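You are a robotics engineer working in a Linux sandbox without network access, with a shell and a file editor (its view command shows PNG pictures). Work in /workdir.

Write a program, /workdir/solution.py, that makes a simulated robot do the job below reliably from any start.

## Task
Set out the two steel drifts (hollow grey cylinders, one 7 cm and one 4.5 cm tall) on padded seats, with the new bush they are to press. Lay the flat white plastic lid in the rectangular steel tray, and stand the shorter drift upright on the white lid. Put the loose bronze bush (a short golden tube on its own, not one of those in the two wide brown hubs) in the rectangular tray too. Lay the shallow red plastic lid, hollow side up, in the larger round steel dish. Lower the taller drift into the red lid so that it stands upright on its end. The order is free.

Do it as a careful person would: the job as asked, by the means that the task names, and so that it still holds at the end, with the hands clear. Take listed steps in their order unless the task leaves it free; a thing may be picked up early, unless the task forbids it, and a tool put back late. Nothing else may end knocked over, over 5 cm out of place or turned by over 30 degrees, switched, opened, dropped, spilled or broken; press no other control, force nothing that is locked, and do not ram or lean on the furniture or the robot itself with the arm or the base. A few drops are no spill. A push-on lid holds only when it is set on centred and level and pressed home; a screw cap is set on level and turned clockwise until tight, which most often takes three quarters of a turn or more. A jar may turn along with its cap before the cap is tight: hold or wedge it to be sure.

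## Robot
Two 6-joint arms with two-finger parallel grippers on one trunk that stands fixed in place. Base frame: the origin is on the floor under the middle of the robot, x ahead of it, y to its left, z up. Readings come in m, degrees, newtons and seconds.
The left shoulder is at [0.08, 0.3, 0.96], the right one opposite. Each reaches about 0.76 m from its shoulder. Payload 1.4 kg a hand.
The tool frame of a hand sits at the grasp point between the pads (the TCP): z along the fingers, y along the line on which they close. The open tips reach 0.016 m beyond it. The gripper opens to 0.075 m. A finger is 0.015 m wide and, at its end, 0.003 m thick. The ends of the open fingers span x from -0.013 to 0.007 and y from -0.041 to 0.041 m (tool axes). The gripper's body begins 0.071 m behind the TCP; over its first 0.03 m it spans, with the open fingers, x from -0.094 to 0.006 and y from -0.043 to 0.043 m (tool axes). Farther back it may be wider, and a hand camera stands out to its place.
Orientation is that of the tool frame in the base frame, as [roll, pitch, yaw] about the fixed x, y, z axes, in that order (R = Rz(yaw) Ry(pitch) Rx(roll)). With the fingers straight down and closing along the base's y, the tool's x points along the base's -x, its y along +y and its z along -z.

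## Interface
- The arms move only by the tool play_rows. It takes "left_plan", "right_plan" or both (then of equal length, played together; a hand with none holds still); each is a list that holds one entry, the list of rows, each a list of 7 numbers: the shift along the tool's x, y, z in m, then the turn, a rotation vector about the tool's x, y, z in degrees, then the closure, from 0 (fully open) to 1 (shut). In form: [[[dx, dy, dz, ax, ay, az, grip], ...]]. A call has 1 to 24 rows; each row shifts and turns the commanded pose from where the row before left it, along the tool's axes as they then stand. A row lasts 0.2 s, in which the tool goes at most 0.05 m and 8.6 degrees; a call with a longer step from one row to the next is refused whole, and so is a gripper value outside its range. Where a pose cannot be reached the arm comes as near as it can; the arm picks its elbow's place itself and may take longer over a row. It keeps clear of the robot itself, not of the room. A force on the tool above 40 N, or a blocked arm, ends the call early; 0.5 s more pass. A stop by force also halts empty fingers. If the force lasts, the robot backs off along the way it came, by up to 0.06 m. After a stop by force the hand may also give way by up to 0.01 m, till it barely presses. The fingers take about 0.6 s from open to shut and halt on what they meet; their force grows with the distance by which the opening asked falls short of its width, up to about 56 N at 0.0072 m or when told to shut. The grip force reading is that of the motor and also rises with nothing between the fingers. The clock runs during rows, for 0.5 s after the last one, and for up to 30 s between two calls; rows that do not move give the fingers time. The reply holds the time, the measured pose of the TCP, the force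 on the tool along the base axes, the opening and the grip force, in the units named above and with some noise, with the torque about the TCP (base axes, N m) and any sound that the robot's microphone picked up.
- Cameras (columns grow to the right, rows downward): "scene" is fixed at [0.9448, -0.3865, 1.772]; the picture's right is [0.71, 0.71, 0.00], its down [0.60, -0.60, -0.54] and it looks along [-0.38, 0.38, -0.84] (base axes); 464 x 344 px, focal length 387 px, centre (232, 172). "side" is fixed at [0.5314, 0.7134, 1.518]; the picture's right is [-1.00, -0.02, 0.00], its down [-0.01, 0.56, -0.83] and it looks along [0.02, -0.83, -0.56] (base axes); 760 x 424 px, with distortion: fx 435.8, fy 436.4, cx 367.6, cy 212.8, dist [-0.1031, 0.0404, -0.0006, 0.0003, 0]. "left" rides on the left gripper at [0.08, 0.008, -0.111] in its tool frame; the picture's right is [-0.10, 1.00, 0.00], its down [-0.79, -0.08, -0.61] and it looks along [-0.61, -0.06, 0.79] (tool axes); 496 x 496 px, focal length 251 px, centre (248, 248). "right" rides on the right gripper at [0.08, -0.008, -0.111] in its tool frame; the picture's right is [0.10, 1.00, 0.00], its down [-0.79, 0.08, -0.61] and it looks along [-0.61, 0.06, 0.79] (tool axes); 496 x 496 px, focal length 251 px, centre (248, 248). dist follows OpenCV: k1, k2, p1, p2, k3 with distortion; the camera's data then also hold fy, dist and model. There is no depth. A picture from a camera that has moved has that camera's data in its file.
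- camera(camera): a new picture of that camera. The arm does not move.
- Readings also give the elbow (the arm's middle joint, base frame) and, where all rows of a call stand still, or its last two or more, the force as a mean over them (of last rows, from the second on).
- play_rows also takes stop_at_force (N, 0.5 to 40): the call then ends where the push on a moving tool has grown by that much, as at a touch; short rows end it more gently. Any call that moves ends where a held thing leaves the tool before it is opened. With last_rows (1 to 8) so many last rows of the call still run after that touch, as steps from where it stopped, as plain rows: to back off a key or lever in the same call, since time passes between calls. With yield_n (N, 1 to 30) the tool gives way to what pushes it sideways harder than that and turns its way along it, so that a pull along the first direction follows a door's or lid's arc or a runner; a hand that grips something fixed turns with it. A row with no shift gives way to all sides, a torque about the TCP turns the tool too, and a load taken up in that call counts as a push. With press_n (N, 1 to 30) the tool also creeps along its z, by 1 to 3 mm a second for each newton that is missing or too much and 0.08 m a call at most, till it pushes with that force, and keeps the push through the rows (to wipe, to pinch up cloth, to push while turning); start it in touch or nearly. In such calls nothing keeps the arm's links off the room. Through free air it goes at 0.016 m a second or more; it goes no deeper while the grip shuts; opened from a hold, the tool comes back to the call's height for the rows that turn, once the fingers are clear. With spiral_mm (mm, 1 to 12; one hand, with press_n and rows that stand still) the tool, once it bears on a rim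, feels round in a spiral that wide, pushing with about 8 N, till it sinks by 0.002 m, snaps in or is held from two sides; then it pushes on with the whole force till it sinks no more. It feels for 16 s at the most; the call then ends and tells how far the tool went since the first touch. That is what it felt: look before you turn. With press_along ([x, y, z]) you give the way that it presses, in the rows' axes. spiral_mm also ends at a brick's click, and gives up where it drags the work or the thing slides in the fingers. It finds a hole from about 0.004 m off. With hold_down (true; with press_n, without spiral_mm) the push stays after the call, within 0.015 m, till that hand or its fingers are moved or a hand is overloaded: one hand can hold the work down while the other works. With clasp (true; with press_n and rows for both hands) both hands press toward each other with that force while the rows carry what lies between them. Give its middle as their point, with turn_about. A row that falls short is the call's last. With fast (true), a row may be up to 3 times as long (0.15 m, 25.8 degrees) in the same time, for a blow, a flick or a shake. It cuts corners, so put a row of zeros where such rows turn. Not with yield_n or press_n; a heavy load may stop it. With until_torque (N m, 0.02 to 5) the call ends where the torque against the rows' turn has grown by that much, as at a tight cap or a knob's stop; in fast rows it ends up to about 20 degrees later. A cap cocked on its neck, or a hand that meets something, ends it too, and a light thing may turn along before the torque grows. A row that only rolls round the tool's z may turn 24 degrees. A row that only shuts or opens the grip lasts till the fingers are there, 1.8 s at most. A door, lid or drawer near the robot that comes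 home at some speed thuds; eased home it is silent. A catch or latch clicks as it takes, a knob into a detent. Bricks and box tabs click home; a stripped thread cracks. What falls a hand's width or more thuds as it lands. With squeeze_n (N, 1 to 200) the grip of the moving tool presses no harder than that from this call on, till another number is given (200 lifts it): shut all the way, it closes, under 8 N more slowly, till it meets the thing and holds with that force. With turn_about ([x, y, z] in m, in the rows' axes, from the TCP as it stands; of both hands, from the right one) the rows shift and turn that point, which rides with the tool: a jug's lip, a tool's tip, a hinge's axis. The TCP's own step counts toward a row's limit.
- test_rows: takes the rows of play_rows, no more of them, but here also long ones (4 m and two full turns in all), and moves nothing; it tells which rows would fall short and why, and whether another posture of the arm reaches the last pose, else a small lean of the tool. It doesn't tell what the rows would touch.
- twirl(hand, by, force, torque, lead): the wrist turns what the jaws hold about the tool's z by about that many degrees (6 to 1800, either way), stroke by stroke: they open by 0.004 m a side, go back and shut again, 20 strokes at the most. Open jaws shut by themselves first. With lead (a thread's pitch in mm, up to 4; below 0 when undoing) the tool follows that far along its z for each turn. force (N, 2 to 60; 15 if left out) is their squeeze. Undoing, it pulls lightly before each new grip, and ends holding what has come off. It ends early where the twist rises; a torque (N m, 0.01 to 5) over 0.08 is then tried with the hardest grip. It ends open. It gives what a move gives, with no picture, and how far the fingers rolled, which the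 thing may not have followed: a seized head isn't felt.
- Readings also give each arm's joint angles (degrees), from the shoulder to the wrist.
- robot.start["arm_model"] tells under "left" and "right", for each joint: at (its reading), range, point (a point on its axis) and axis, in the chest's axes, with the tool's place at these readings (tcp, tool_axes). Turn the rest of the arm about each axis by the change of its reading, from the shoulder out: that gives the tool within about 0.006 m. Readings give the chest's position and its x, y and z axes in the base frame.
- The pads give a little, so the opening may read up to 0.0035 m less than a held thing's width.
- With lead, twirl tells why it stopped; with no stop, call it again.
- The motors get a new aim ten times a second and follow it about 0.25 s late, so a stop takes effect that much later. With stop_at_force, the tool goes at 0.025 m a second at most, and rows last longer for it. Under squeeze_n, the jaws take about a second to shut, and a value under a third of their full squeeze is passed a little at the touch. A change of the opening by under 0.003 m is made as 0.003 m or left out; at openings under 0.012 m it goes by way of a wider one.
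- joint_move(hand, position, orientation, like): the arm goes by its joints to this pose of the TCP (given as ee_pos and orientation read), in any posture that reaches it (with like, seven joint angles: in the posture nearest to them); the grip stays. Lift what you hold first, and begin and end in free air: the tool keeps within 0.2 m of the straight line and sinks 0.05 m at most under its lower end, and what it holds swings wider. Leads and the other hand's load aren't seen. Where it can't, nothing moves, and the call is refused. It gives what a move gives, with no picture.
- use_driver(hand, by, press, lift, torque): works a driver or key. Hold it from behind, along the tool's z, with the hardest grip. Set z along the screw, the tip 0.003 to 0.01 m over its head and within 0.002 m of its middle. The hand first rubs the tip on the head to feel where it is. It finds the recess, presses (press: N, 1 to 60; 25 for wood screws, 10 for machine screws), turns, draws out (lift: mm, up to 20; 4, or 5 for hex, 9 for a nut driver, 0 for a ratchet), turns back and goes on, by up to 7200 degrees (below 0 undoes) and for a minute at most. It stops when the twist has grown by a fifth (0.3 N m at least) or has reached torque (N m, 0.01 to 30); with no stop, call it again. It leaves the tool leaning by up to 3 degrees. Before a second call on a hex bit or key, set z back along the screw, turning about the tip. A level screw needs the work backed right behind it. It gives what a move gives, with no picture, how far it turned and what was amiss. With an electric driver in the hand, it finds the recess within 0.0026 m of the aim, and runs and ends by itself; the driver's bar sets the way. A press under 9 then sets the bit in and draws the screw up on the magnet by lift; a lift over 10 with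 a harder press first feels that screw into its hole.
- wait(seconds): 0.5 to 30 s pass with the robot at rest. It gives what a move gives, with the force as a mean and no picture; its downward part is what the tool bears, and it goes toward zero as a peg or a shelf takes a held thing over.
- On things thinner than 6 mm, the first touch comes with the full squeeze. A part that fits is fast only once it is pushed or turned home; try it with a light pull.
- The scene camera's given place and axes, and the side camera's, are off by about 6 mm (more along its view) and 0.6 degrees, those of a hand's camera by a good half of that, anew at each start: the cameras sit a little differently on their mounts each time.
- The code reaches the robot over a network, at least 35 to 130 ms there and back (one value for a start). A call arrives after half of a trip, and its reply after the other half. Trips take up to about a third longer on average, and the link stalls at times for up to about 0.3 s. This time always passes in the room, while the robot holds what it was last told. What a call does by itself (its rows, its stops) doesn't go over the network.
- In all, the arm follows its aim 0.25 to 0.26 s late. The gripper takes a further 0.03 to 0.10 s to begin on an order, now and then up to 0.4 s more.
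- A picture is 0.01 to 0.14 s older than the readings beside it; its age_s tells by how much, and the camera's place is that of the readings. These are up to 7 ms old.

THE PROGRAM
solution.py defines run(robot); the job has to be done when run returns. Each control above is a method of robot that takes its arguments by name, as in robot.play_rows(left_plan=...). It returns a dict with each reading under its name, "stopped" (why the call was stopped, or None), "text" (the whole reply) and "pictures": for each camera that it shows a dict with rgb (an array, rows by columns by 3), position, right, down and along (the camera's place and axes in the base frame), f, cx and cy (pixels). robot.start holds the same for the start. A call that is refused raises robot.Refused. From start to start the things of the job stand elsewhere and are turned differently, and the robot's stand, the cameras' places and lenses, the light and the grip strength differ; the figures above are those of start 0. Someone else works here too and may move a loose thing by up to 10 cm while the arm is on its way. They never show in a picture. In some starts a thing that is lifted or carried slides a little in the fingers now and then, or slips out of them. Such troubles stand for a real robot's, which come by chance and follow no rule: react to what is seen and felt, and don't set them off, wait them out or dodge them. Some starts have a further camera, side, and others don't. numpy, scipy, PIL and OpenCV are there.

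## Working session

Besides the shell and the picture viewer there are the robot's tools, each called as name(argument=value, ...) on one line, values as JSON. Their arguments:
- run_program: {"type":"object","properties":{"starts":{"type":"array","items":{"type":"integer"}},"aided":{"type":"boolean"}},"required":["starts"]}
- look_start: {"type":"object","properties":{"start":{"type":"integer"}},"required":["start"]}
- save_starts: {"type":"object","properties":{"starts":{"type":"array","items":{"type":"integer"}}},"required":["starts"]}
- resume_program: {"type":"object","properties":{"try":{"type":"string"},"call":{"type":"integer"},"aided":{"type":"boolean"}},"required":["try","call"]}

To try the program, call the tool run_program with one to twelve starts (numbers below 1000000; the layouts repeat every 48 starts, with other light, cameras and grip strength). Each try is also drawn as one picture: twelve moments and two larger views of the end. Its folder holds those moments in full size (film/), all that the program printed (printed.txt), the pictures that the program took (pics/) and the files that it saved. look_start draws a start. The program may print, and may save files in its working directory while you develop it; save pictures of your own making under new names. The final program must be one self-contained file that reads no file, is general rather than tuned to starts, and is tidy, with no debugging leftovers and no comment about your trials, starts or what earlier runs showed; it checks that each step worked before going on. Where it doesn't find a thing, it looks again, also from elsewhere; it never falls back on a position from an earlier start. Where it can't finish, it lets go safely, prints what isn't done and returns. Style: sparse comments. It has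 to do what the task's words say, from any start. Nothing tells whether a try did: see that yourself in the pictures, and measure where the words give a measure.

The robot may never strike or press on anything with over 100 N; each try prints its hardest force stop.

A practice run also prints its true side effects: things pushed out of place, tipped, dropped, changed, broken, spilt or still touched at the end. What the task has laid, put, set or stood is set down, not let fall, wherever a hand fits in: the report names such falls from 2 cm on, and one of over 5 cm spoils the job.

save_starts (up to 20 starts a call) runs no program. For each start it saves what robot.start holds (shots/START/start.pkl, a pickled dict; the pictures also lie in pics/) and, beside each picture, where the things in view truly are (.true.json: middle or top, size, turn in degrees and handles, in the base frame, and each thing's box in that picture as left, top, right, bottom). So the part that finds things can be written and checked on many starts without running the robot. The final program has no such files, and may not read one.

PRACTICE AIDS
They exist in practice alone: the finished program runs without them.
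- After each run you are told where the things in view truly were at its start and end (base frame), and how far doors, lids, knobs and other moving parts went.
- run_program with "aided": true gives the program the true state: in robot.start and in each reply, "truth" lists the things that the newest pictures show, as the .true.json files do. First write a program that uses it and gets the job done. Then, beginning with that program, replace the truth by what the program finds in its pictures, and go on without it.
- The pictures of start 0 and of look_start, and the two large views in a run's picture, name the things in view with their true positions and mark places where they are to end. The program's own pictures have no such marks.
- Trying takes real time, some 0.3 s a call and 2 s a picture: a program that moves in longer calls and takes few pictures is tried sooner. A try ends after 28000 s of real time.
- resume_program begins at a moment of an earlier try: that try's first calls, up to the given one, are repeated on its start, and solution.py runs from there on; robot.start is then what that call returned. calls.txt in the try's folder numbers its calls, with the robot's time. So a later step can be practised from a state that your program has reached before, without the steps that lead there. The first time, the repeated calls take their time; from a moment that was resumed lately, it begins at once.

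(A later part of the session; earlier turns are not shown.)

View /workdir/runs/018_start0/film.png

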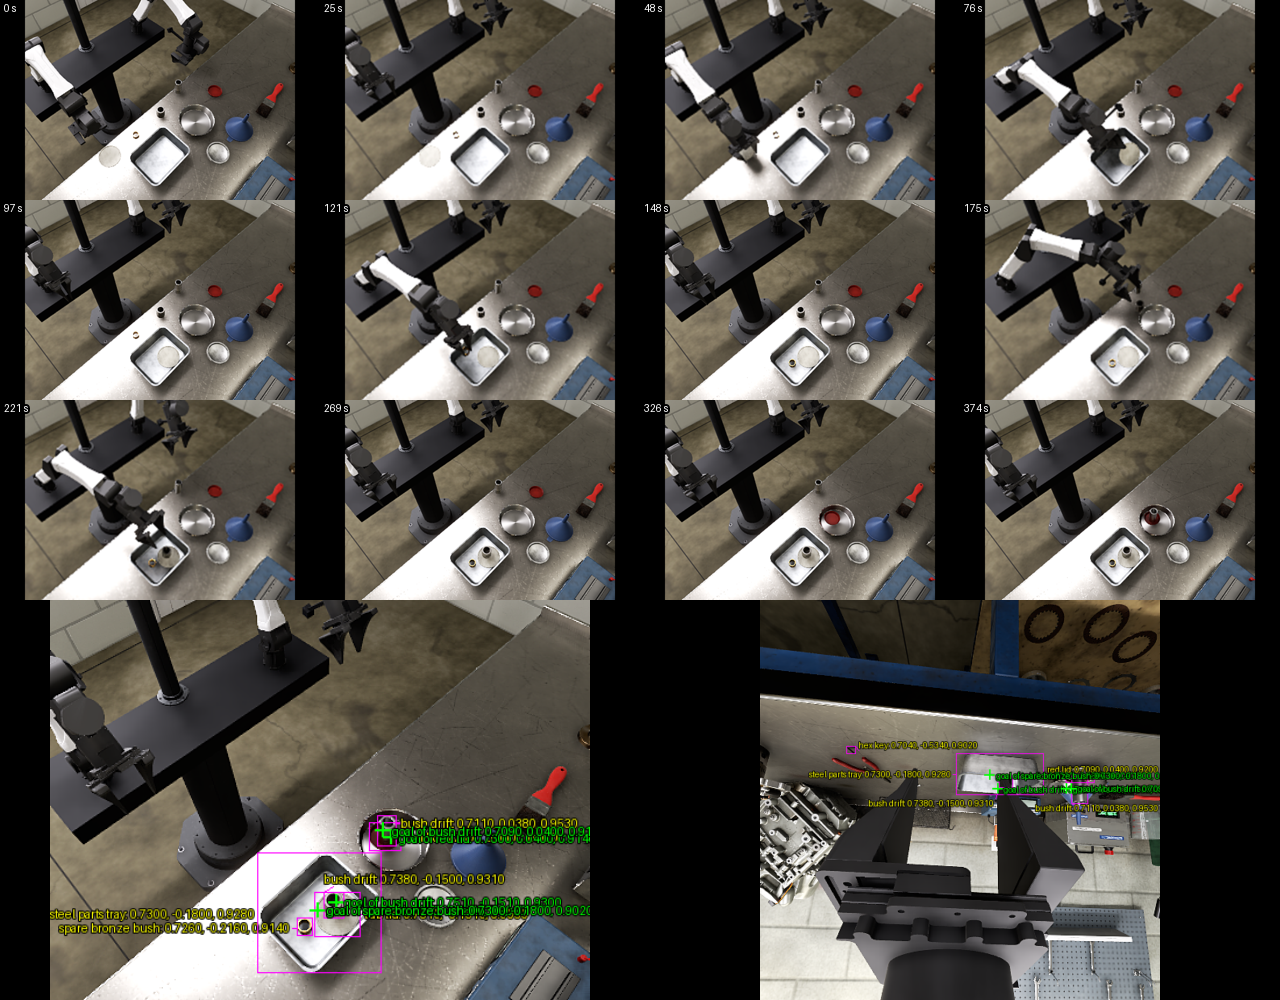

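run_program(starts=[3,4,5,7,8,9], aided=true)

```text
start 3: the program ran to its end; ended at 295 s after 209 calls; force stops 0; side effects: none; picture: runs/019_start3/film.png
truly, at the start (base frame, m): tub lid middle [0.537, -0.245, 0.902], turned -81.0 degrees; steel parts tray top [0.68, -0.13, 0.902], turned -90.0 degrees; bush drift middle [0.514, -0.03, 0.922], turned 125.0 degrees; spare bronze bush middle [0.54, -0.13, 0.91], turned -90.0 degrees; red lid middle [0.614, 0.304, 0.906], turned 119.0 degrees; dish top [0.68, 0.09, 0.914], turned -90.0 degrees; bush drift middle [0.515, 0.098, 0.935], turned -80.0 degrees; red lid top [0.614, 0.304, 0.904], turned 119.0 degrees; hex key middle [0.654, -0.484, 0.902], turned -175.0 degrees; steel parts tray middle [0.68, -0.13, 0.928], turned -90.0 degrees; steel parts dish middle [0.68, 0.09, 0.921], turned -90.0 degrees; ring pliers middle [0.794, -0.478, 0.906], turned -90.0 degrees; pliers handle middle [0.781, -0.526, 0.906], turned to -0.0 degrees (shut 0.0, open 24.0); funnel middle [0.83, 0.19, 0.962], turned -90.0 degrees
truly, at the end (base frame, m): tub lid middle [0.701, -0.101, 0.906], turned -73.0 degrees; steel parts tray top [0.68, -0.13, 0.902], turned -90.0 degrees; bush drift middle [0.706, -0.1, 0.931], turned 114.0 degrees; spare bronze bush middle [0.671, -0.164, 0.914], turned -105.0 degrees; red lid middle [0.683, 0.089, 0.92], turned 91.0 degrees; dish top [0.68, 0.09, 0.914], turned -90.0 degrees; bush drift middle [0.691, 0.089, 0.953], turned -70.0 degrees; red lid top [0.683, 0.089, 0.918], turned 91.0 degrees; hex key middle [0.654, -0.484, 0.902], turned -175.0 degrees; steel parts tray middle [0.68, -0.13, 0.928], turned -90.0 degrees; steel parts dish middle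 [0.68, 0.09, 0.921], turned -90.0 degrees
truly, parts that move: pliers handle turns from 0 (shut) to 24 (open) degrees: -0 at the start, -0 to -0 on the way, -0 at the end; test key slides from 0 (shut) to 2 (open) mm: -0 at the start, -0 to -0 on the way, -0 at the end; tester on key slides from 0 (shut) to 2 (open) mm: -0 at the start, -0 to -0 on the way, -0 at the end; bath heat key slides from 0 (shut) to 2 (open) mm: -0 at the start, -0 to -0 on the way, -0 at the end; bath start key slides from 0 (shut) to 2 (open) mm: -0 at the start, -0 to -0 on the way, -0 at the end
pending []

start 4: the program ran to its end; ended at 308 s after 215 calls; force stops 0; side effects: none; picture: runs/019_start4/film.png
truly, at the start (base frame, m): tub lid middle [0.536, -0.245, 0.902], turned -84.0 degrees; steel parts tray top [0.68, -0.13, 0.902], turned -90.0 degrees; bush drift middle [0.525, -0.01, 0.922], turned -170.0 degrees; spare bronze bush middle [0.54, -0.13, 0.91], turned -90.0 degrees; red lid middle [0.542, 0.197, 0.906], turned -140.0 degrees; dish top [0.68, 0.09, 0.914], turned -90.0 degrees; bush drift middle [0.561, 0.068, 0.935], turned -72.0 degrees; red lid top [0.542, 0.197, 0.904], turned -140.0 degrees; hex key middle [0.654, -0.484, 0.902], turned -175.0 degrees; steel parts tray middle [0.68, -0.13, 0.928], turned -90.0 degrees; steel parts dish middle [0.68, 0.09, 0.921], turned -90.0 degrees; ring pliers middle [0.794, -0.478, 0.906], turned -90.0 degrees; pliers handle middle [0.781, -0.526, 0.906], turned to -0.0 degrees (shut 0.0, open 24.0); funnel middle [0.83, 0.19, 0.962], turned -90.0 degrees
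truly, at the end (base frame, m): tub lid middle [0.701, -0.099, 0.906], turned -71.0 degrees; steel parts tray top [0.68, -0.13, 0.902], turned -90.0 degrees; bush drift middle [0.704, -0.099, 0.931], turned 176.0 degrees; spare bronze bush middle [0.684, -0.177, 0.914], turned -140.0 degrees; red lid middle [0.687, 0.086, 0.92], turned -143.0 degrees; dish top [0.68, 0.09, 0.914], turned -90.0 degrees; bush drift middle [0.683, 0.091, 0.953], turned -66.0 degrees; red lid top [0.687, 0.086, 0.918], turned -143.0 degrees; hex key middle [0.654, -0.484, 0.902], turned -175.0 degrees; steel parts tray middle [0.68, -0.13, 0.928], turned -90.0 degrees; steel parts dish middle [0.68, 0.09, 0.921], turned -90.0 degrees
truly, parts that move: pliers handle turns from 0 (shut) to 24 (open) degrees: -0 at the start, -0 to -0 on the way, -0 at the end; test key slides from 0 (shut) to 2 (open) mm: -0 at the start, -0 to -0 on the way, -0 at the end; tester on key slides from 0 (shut) to 2 (open) mm: -0 at the start, -0 to -0 on the way, -0 at the end
Looking again: the bush is not where it was.
pending []

start 5: the program ran to its end; ended at 337 s after 225 calls; force stops 0; side effects: none; picture: runs/019_start5/film.png
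truly, at the start (base frame, m): tub lid middle [0.534, -0.302, 0.902], turned 159.0 degrees; steel parts tray top [0.68, -0.18, 0.902], turned -90.0 degrees; bush drift middle [0.564, -0.098, 0.922], turned -140.0 degrees; spare bronze bush middle [0.54, -0.18, 0.91], turned -90.0 degrees; red lid middle [0.608, 0.233, 0.906], turned 43.0 degrees; dish top [0.68, 0.04, 0.914], turned -90.0 degrees; bush drift middle [0.562, 0.124, 0.935], turned 143.0 degrees; red lid top [0.608, 0.233, 0.904], turned 43.0 degrees; steel parts dish middle [0.68, 0.04, 0.921], turned -90.0 degrees
truly, at the end (base frame, m): tub lid middle [0.701, -0.152, 0.906], turned 169.0 degrees; steel parts tray top [0.68, -0.18, 0.902], turned -90.0 degrees; bush drift middle [0.705, -0.152, 0.931], turned -149.0 degrees; spare bronze bush middle [0.673, -0.219, 0.914], turned -97.0 degrees; red lid middle [0.681, 0.038, 0.92], turned 39.0 degrees; dish top [0.68, 0.04, 0.914], turned -90.0 degrees; bush drift middle [0.686, 0.036, 0.953], turned 140.0 degrees; red lid top [0.681, 0.038, 0.918], turned 39.0 degrees; steel parts dish middle [0.68, 0.04, 0.921], turned -90.0 degrees
truly, parts that move: pliers handle turns from 0 (shut) to 24 (open) degrees: -0 at the start, -0 to -0 on the way, -0 at the end; test key slides from 0 (shut) to 2 (open) mm: -0 at the start, -0 to -0 on the way, -0 at the end; tester on key slides from 0 (shut) to 2 (open) mm: -0 at the start, -0 to -0 on the way, -0 at the end; bath heat key slides from 0 (shut) to 2 (open) mm: -0 at the start, -0 to -0 on the way, -0 at the end; bath start key slides from 0 (shut) to 2 (open) mm: -0 at the start, -0 to -0 on the way, -0 at the end
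Looking again: the left hand was stopped.
Looking again: the red lid is not between the fingers.
pending []

start 7: the program ran to its end; ended at 413 s after 272 calls; force stops 0; side effects: drift tipped; drift was dropped, not set down; picture: runs/019_start7/film.png
truly, at the start (base frame, m): tub lid middle [0.433, -0.229, 0.902], turned 164.0 degrees; steel parts tray top [0.58, -0.13, 0.902], turned -90.0 degrees; bush drift middle [0.464, -0.022, 0.922], turned 117.0 degrees; spare bronze bush middle [0.44, -0.13, 0.91], turned -90.0 degrees; red lid middle [0.569, 0.272, 0.906], turned 19.0 degrees; dish top [0.58, 0.09, 0.914], turned -90.0 degrees; bush drift middle [0.405, 0.038, 0.935], turned 122.0 degrees; red lid top [0.569, 0.272, 0.904], turned 19.0 degrees; hex key middle [0.554, -0.484, 0.902], turned -175.0 degrees; steel parts tray middle [0.58, -0.13, 0.928], turned -90.0 degrees; steel parts dish middle [0.58, 0.09, 0.921], turned -90.0 degrees; ring pliers middle [0.694, -0.478, 0.906], turned -90.0 degrees; funnel middle [0.73, 0.19, 0.962], turned -90.0 degrees; pliers handle middle [0.681, -0.526, 0.906], turned to -0.0 degrees (shut 0.0, open 24.0)
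truly, at the end (base frame, m): tub lid middle [0.6, -0.113, 0.906], turned 143.0 degrees; steel parts tray top [0.58, -0.13, 0.902], turned -90.0 degrees; bush drift middle [0.552, -0.066, 0.922], turned 90.0 degrees; spare bronze bush middle [0.571, -0.163, 0.914], turned -107.0 degrees; red lid middle [0.586, 0.088, 0.92], turned 0.0 degrees; dish top [0.58, 0.09, 0.914], turned -90.0 degrees; bush drift middle [0.586, 0.088, 0.953], turned 138.0 degrees; red lid top [0.586, 0.088, 0.918], turned 0.0 degrees; hex key middle [0.554, -0.484, 0.902], turned -175.0 degrees; steel parts tray middle [0.58, -0.13, 0.928], turned -90.0 degrees; steel parts dish middle [0.58, 0.09, 0.921], turned -90.0 degrees
truly, parts that move: pliers handle turns from 0 (shut) to 24 (open) degrees: -0 at the start, -0 to -0 on the way, -0 at the end; test key slides from 0 (shut) to 2 (open) mm: -0 at the start, -0 to -0 on the way, -0 at the end; tester on key slides from 0 (shut) to 2 (open) mm: -0 at the start, -0 to -0 on the way, -0 at the end; bath heat key slides from 0 (shut) to 2 (open) mm: -0 at the start, -0 to -0 on the way, -0 at the end; bath start key slides from 0 (shut) to 2 (open) mm: -0 at the start, -0 to -0 on the way, -0 at the end
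Looking again: the right hand was stopped.
pending ['white lid', 'short drift']

start 8: the program ran to its end; ended at 278 s after 205 calls; force stops 0; side effects: none; picture: runs/019_start8/film.png
truly, at the start (base frame, m): tub lid middle [0.531, -0.169, 0.902], turned 59.0 degrees; steel parts tray top [0.68, -0.03, 0.902], turned -90.0 degrees; bush drift middle [0.537, 0.028, 0.922], turned -56.0 degrees; spare bronze bush middle [0.54, -0.03, 0.91], turned -90.0 degrees; red lid middle [0.517, 0.205, 0.906], turned 17.0 degrees; dish top [0.666, 0.201, 0.914], turned -164.0 degrees; bush drift middle [0.502, 0.124, 0.935], turned 135.0 degrees; red lid top [0.517, 0.205, 0.904], turned 17.0 degrees; steel parts dish middle [0.666, 0.201, 0.921], turned -164.0 degrees; ring pliers middle [0.794, -0.378, 0.906], turned -90.0 degrees; steel parts tray middle [0.68, -0.03, 0.928], turned -90.0 degrees; pliers handle middle [0.781, -0.426, 0.906], turned to -0.0 degrees (shut 0.0, open 24.0); funnel middle [0.83, 0.29, 0.962], turned -90.0 degrees
truly, at the end (base frame, m): tub lid middle [0.7, -0.004, 0.906], turned 91.0 degrees; steel parts tray top [0.68, -0.03, 0.902], turned -90.0 degrees; bush drift middle [0.705, -0.012, 0.931], turned -68.0 degrees; spare bronze bush middle [0.677, -0.068, 0.914], turned -142.0 degrees; red lid middle [0.671, 0.199, 0.92], turned 19.0 degrees; dish top [0.666, 0.201, 0.914], turned -164.0 degrees; bush drift middle [0.675, 0.2, 0.953], turned 148.0 degrees; red lid top [0.671, 0.199, 0.918], turned 19.0 degrees; hex key middle [0.654, -0.384, 0.902], turned -175.0 degrees; steel parts dish middle [0.666, 0.201, 0.921], turned -164.0 degrees; steel parts tray middle [0.68, -0.03, 0.928], turned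 -90.0 degrees; ring pliers middle [0.794, -0.378, 0.906], turned -90.0 degrees
truly, parts that move: pliers handle turns from 0 (shut) to 24 (open) degrees: -0 at the start, -0 to -0 on the way, -0 at the end; test key slides from 0 (shut) to 2 (open) mm: -0 at the start, -0 to -0 on the way, -0 at the end; tester on key slides from 0 (shut) to 2 (open) mm: -0 at the start, -0 to -0 on the way, -0 at the end
pending []

start 9: the program ran to its end; ended at 322 s after 203 calls; force stops 0; side effects: none; picture: runs/019_start9/film.png
truly, at the start (base frame, m): tub lid middle [0.588, -0.239, 0.902], turned 83.0 degrees; steel parts tray top [0.73, -0.08, 0.902], turned -90.0 degrees; bush drift middle [0.576, 0.009, 0.922], turned 65.0 degrees; spare bronze bush middle [0.59, -0.08, 0.91], turned -90.0 degrees; red lid middle [0.71, 0.268, 0.906], turned -92.0 degrees; dish top [0.708, 0.131, 0.914], turned -9.0 degrees; bush drift middle [0.564, 0.245, 0.935], turned -28.0 degrees; red lid top [0.71, 0.268, 0.904], turned -92.0 degrees; hex key middle [0.704, -0.434, 0.902], turned -175.0 degrees; steel parts dish middle [0.708, 0.131, 0.921], turned -9.0 degrees; steel parts tray middle [0.73, -0.08, 0.928], turned -90.0 degrees; ring pliers middle [0.844, -0.428, 0.906], turned -90.0 degrees
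truly, at the end (base frame, m): tub lid middle [0.735, -0.046, 0.906], turned 79.0 degrees; steel parts tray top [0.73, -0.08, 0.902], turned -90.0 degrees; bush drift middle [0.733, -0.049, 0.931], turned 49.0 degrees; spare bronze bush middle [0.735, -0.111, 0.914], turned -105.0 degrees; red lid middle [0.724, 0.127, 0.92], turned -81.0 degrees; dish top [0.708, 0.131, 0.914], turned -9.0 degrees; bush drift middle [0.726, 0.124, 0.953], turned -36.0 degrees; red lid top [0.724, 0.127, 0.918], turned -81.0 degrees; hex key middle [0.704, -0.434, 0.902], turned -175.0 degrees; steel parts dish middle [0.708, 0.131, 0.921], turned -9.0 degrees; steel parts tray middle [0.73, -0.08, 0.928], turned -90.0 degrees
truly, parts that move: pliers handle turns from 0 (shut) to 24 (open) degrees: -0 at the start, -0 to -0 on the way, -0 at the end; test key slides from 0 (shut) to 2 (open) mm: -0 at the start, -0 to -0 on the way, -0 at the end; tester on key slides from 0 (shut) to 2 (open) mm: -0 at the start, -0 to -0 on the way, -0 at the end; bath heat key slides from 0 (shut) to 2 (open) mm: -0 at the start, -0 to -0 on the way, -0 at the end; bath start key slides from 0 (shut) to 2 (open) mm: -0 at the start, -0 to -0 on the way, -0 at the end
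pending []
```

```bash
cd /workdir; cut -c1-200 runs/019_start7/out.txt | sed -n 28,80p; grep -h -A3 STOP runs/019_start5/out.txt | cut -c1-200
```

```text
   see 90 tr4.6(5,-3) di0.6(8,-9) wh4.1(8,-6) bu7.8(4,-7) d [ 3. -3.  7.] 
SURVEY 98 tr20(8,-4) di20(8,-7) re38(7,-6) sh21(8,-7) ta33(8,-6) wh14(9,-3) bu37(5,-7) missing [] edge [np.float64(0.388), np.float64(0.389)]
#98 OPTION short drift right 0.0090 [ 0.471 -0.029  0.939] az-7 t40
   see 101 tr2.6(8,-3) di3.0(8,-6) ta12.4(8,-6) wh1.2(10,-3) bu-1.0(5,-6) sh5.7(8,-7) d [2. 1. 4.] 
   see 104 tr5.2(8,-4) di1.8(8,-6) ta10.5(8,-6) sh6.8(8,-7) d [3. 2. 3.] 
  grasp #108 r [ 0.4718 -0.0282  0.9397] t40.1 err [-0.  0.  1.] F [2. 2. 1.] gap 0.0351 53.3 slack 79/86
   see 111 tr3.5(8,-4) di3.2(8,-6) ta8.0(8,-6) d [2. 2. 3.] held off [-9.  6. -0.] tilt 1
#111 plan short drift 0.0117 [ 0.604 -0.101  0.949] az20 t40
   STOP 112 stopped in row 13 (right hand): the held thing left the tool; the commanded pose is now the measured one
#112 SETBACK the right hand was stopped
SURVEY 121 tr20(8,-5) di20(8,-7) re38(8,-6) ta31(8,-7) bu38(6,-7) wh9(138,166) missing ['short drift'] edge [np.float64(0.389), np.float64(0.389)]
SURVEY 129 tr19(9,-4) di22(9,-6) re40(8,-6) ta34(9,-6) bu40(6,-7) wh8(136,165) missing ['short drift'] edge [np.float64(0.389), np.float64(0.389)]
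SURVEY 137 tr19(9,-2) di19(8,-6) re30(7,-4) ta14(8,-6) bu25(6,-7) wh10(136,162) missing ['short drift'] edge [np.float64(0.388), np.float64(0.39)]
SURVEY 145 tr20(8,-3) di21(8,-5) re41(7,-4) ta38(8,-7) bu38(6,-7) wh10(135,165) missing ['short drift'] edge [np.float64(0.39), np.float64(0.388)]
#145 OPTION red lid left 0.0117 [0.572 0.268 0.919] az-4 t43
   see 148 di4.1(7,-5) wh-1.0(135,166) re10.5(5,-3) d [ 3. -0. -6.] 
   see 151 di4.8(7,-5) wh-3.0(135,166) re11.2(6,-1) d [ 2. -1. -6.] 
  grasp #156 l [0.5725 0.2702 0.9217] t43.5 err [ 2. -1.  3.] F [-2.  0.  1.] gap 0.062 10.5 slack 132/120
   see 158 di4.1(7,-5) wh-3.7(135,166) d [ 1. -0. -7.] held off [-6.  2. -0.] tilt 1
#158 plan red lid 0.0120 [0.585 0.086 0.936] az-22 t43
   see 160 tr4.6(8,-4) di6.1(7,-5) bu5.5(5,-6) d [  5.   2. -10.] held off [-9.  8.  2.] tilt 1
#160 plan red lid 0.0120 [0.585 0.086 0.936] az-22 t43
   see 164 tr6.0(8,-5) di3.9(7,-5) d [  5.   2. -11.] held off [-10.   6.   2.] tilt 0
  bear_down #170 l [0.5885 0.0829 0.9331] t44.8 err [ 4. -3.  7.] F [0. 1. 4.] gap 0.0621 10.0 slack 80/68
  release #171 l [0.5881 0.0828 0.9316] t44.6 err [ 3. -3.  5.] F [-0. -0.  3.] gap 0.075 0.1 slack 80/68
   see 173 tr4.5(8,-6) di6.7(7,-5) bu0.5(5,-6) re5.6(6,-4) d [  6.   2. -11.] 
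SURVEY 181 tr19(8,-6) di21(8,-6) ta32(8,-6) bu37(5,-5) wh8(135,166) re34(6,-5) missing ['short drift'] edge [np.float64(0.389), np.float64(0.39)]
SURVEY 189 tr20(8,-4) di22(7,-5) ta35(8,-6) bu39(5,-6) wh8(137,165) re37(6,-5) missing ['short drift'] edge [np.float64(0.389), np.float64(0.39)]
SURVEY 197 tr19(8,-2) di19(8,-5) ta14(8,-6) bu25(5,-6) wh12(137,163) re30(5,-4) missing ['short drift'] edge [np.float64(0.387), np.float64(0.388)]
SURVEY 205 tr19(8,-3) di20(8,-4) ta36(9,-5) bu37(4,-6) wh12(136,165) re36(5,-5) missing ['short drift'] edge [np.float64(0.39), np.float64(0.387)]
#205 OPTION tall drift left 0.0120 [0.411 0.035 0.959] az-37 t49
   see 208 tr6.3(8,-3) di5.8(8,-5) re5.7(6,-4) ta10.4(8,-6) d [  5.   4. -11.] 
   see 211 tr6.4(8,-3) di6.8(8,-5) re3.1(6,-4) ta7.0(8,-6) d [  4.   4. -12.] 
  grasp #215 l [0.4115 0.035  0.9585] t48.8 err [ 1.  1. -0.] F [ 0. -0.  1.] gap 0.0309 52.8 slack 195/188
   see 218 tr1.6(8,-3) di8.0(8,-5) re3.1(5,-4) d [  3.   4. -13.] held off [-8.  7. -0.] tilt 1
#218 plan tall drift 0.0117 [0.585 0.086 0.977] az-22 t49
   see 220 tr4.8(7,-3) di5.4(6,-5) bu8.3(5,-5) re7.7(5,-4) wh-1.9(136,165) d [  3.  -1. -13.] held off [-8.  7.  1.] tilt 2
#220 plan tall drift 0.0117 [0.584 0.086 0.977] az-22 t49
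   see 224 tr5.2(7,-4) di6.2(7,-5) bu5.2(5,-5) re1.6(5,-4) wh1.2(136,166) d [  4.  -1. -13.] held off [-9.  6.  2.] tilt 1
  bear_down #229 l [0.5906 0.0831 0.9749] t51.1 err [ 6. -3. 15.] F [ 2. -1.  2.] gap 0.0309 53.3 slack 85/75
  release #230 l [0.593  0.082  0.9744] t52.0 err [ 8. -4. 14.] F [-1.  0.  0.] gap 0.0598 0.0 slack 86/77
   see 232 tr4.0(8,-4) di5.8(7,-5) bu5.7(5,-5) re2.6(5,-5) wh-0.6(136,166) ta6.2(6,-6) d [  5.   0. -12.] 
SURVEY 240 tr21(7,-3) di16(7,-4) bu38(5,-5) re24(5,-5) wh10(136,164) ta7(7,-5) missing ['short drift'] edge [np.float64(0.385), np.float64(0.388)]
SURVEY 248 tr21(7,-3) di19(8,-5) bu40(5,-6) re26(6,-5) wh9(134,166) ta12(7,-5) missing ['short drift'] edge [np.float64(0.385), np.float64(0.388)]
SURVEY 256 tr19(8,-3) di14(7,-4) bu23(5,-5) re20(5,-4) wh11(135,164) ta9(6,-4) missing ['short drift'] edge [np.float64(0.387), np.float64(0.388)]
SURVEY 264 tr20(7,-3) di15(8,-3) bu38(4,-5) re25(5,-4) wh10(135,164) ta10(7,-4) missing ['short drift'] edge [np.float64(0.387), np.float64(0.386)]
#264 OPTION white lid left -0.0702 None
SURVEY 272 tr20(7,-2) di15(8,-3) bu33(4,-5) re22(5,-4) ta6(7,-4) wh11(135,165) missing ['short drift'] edge [np.float64(0.386), np.float64(0.388)]
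#272 OPTION white lid left -0.0698 None
   STOP 141 stopped in row 6 (left hand): the held thing left the tool; the commanded pose is now the measured one
#141 SETBACK the left hand was stopped
#143 SETBACK the red lid is not between the fingers
SURVEY 152 tr18(1,-4) di8(0,-3) ta20(0,-3) wh11(-0,2) bu26(-1,-4) sh28(-0,-4) re40(-0,-2) missing [] edge [np.float64(0.479), np.float64(0.483)]
```

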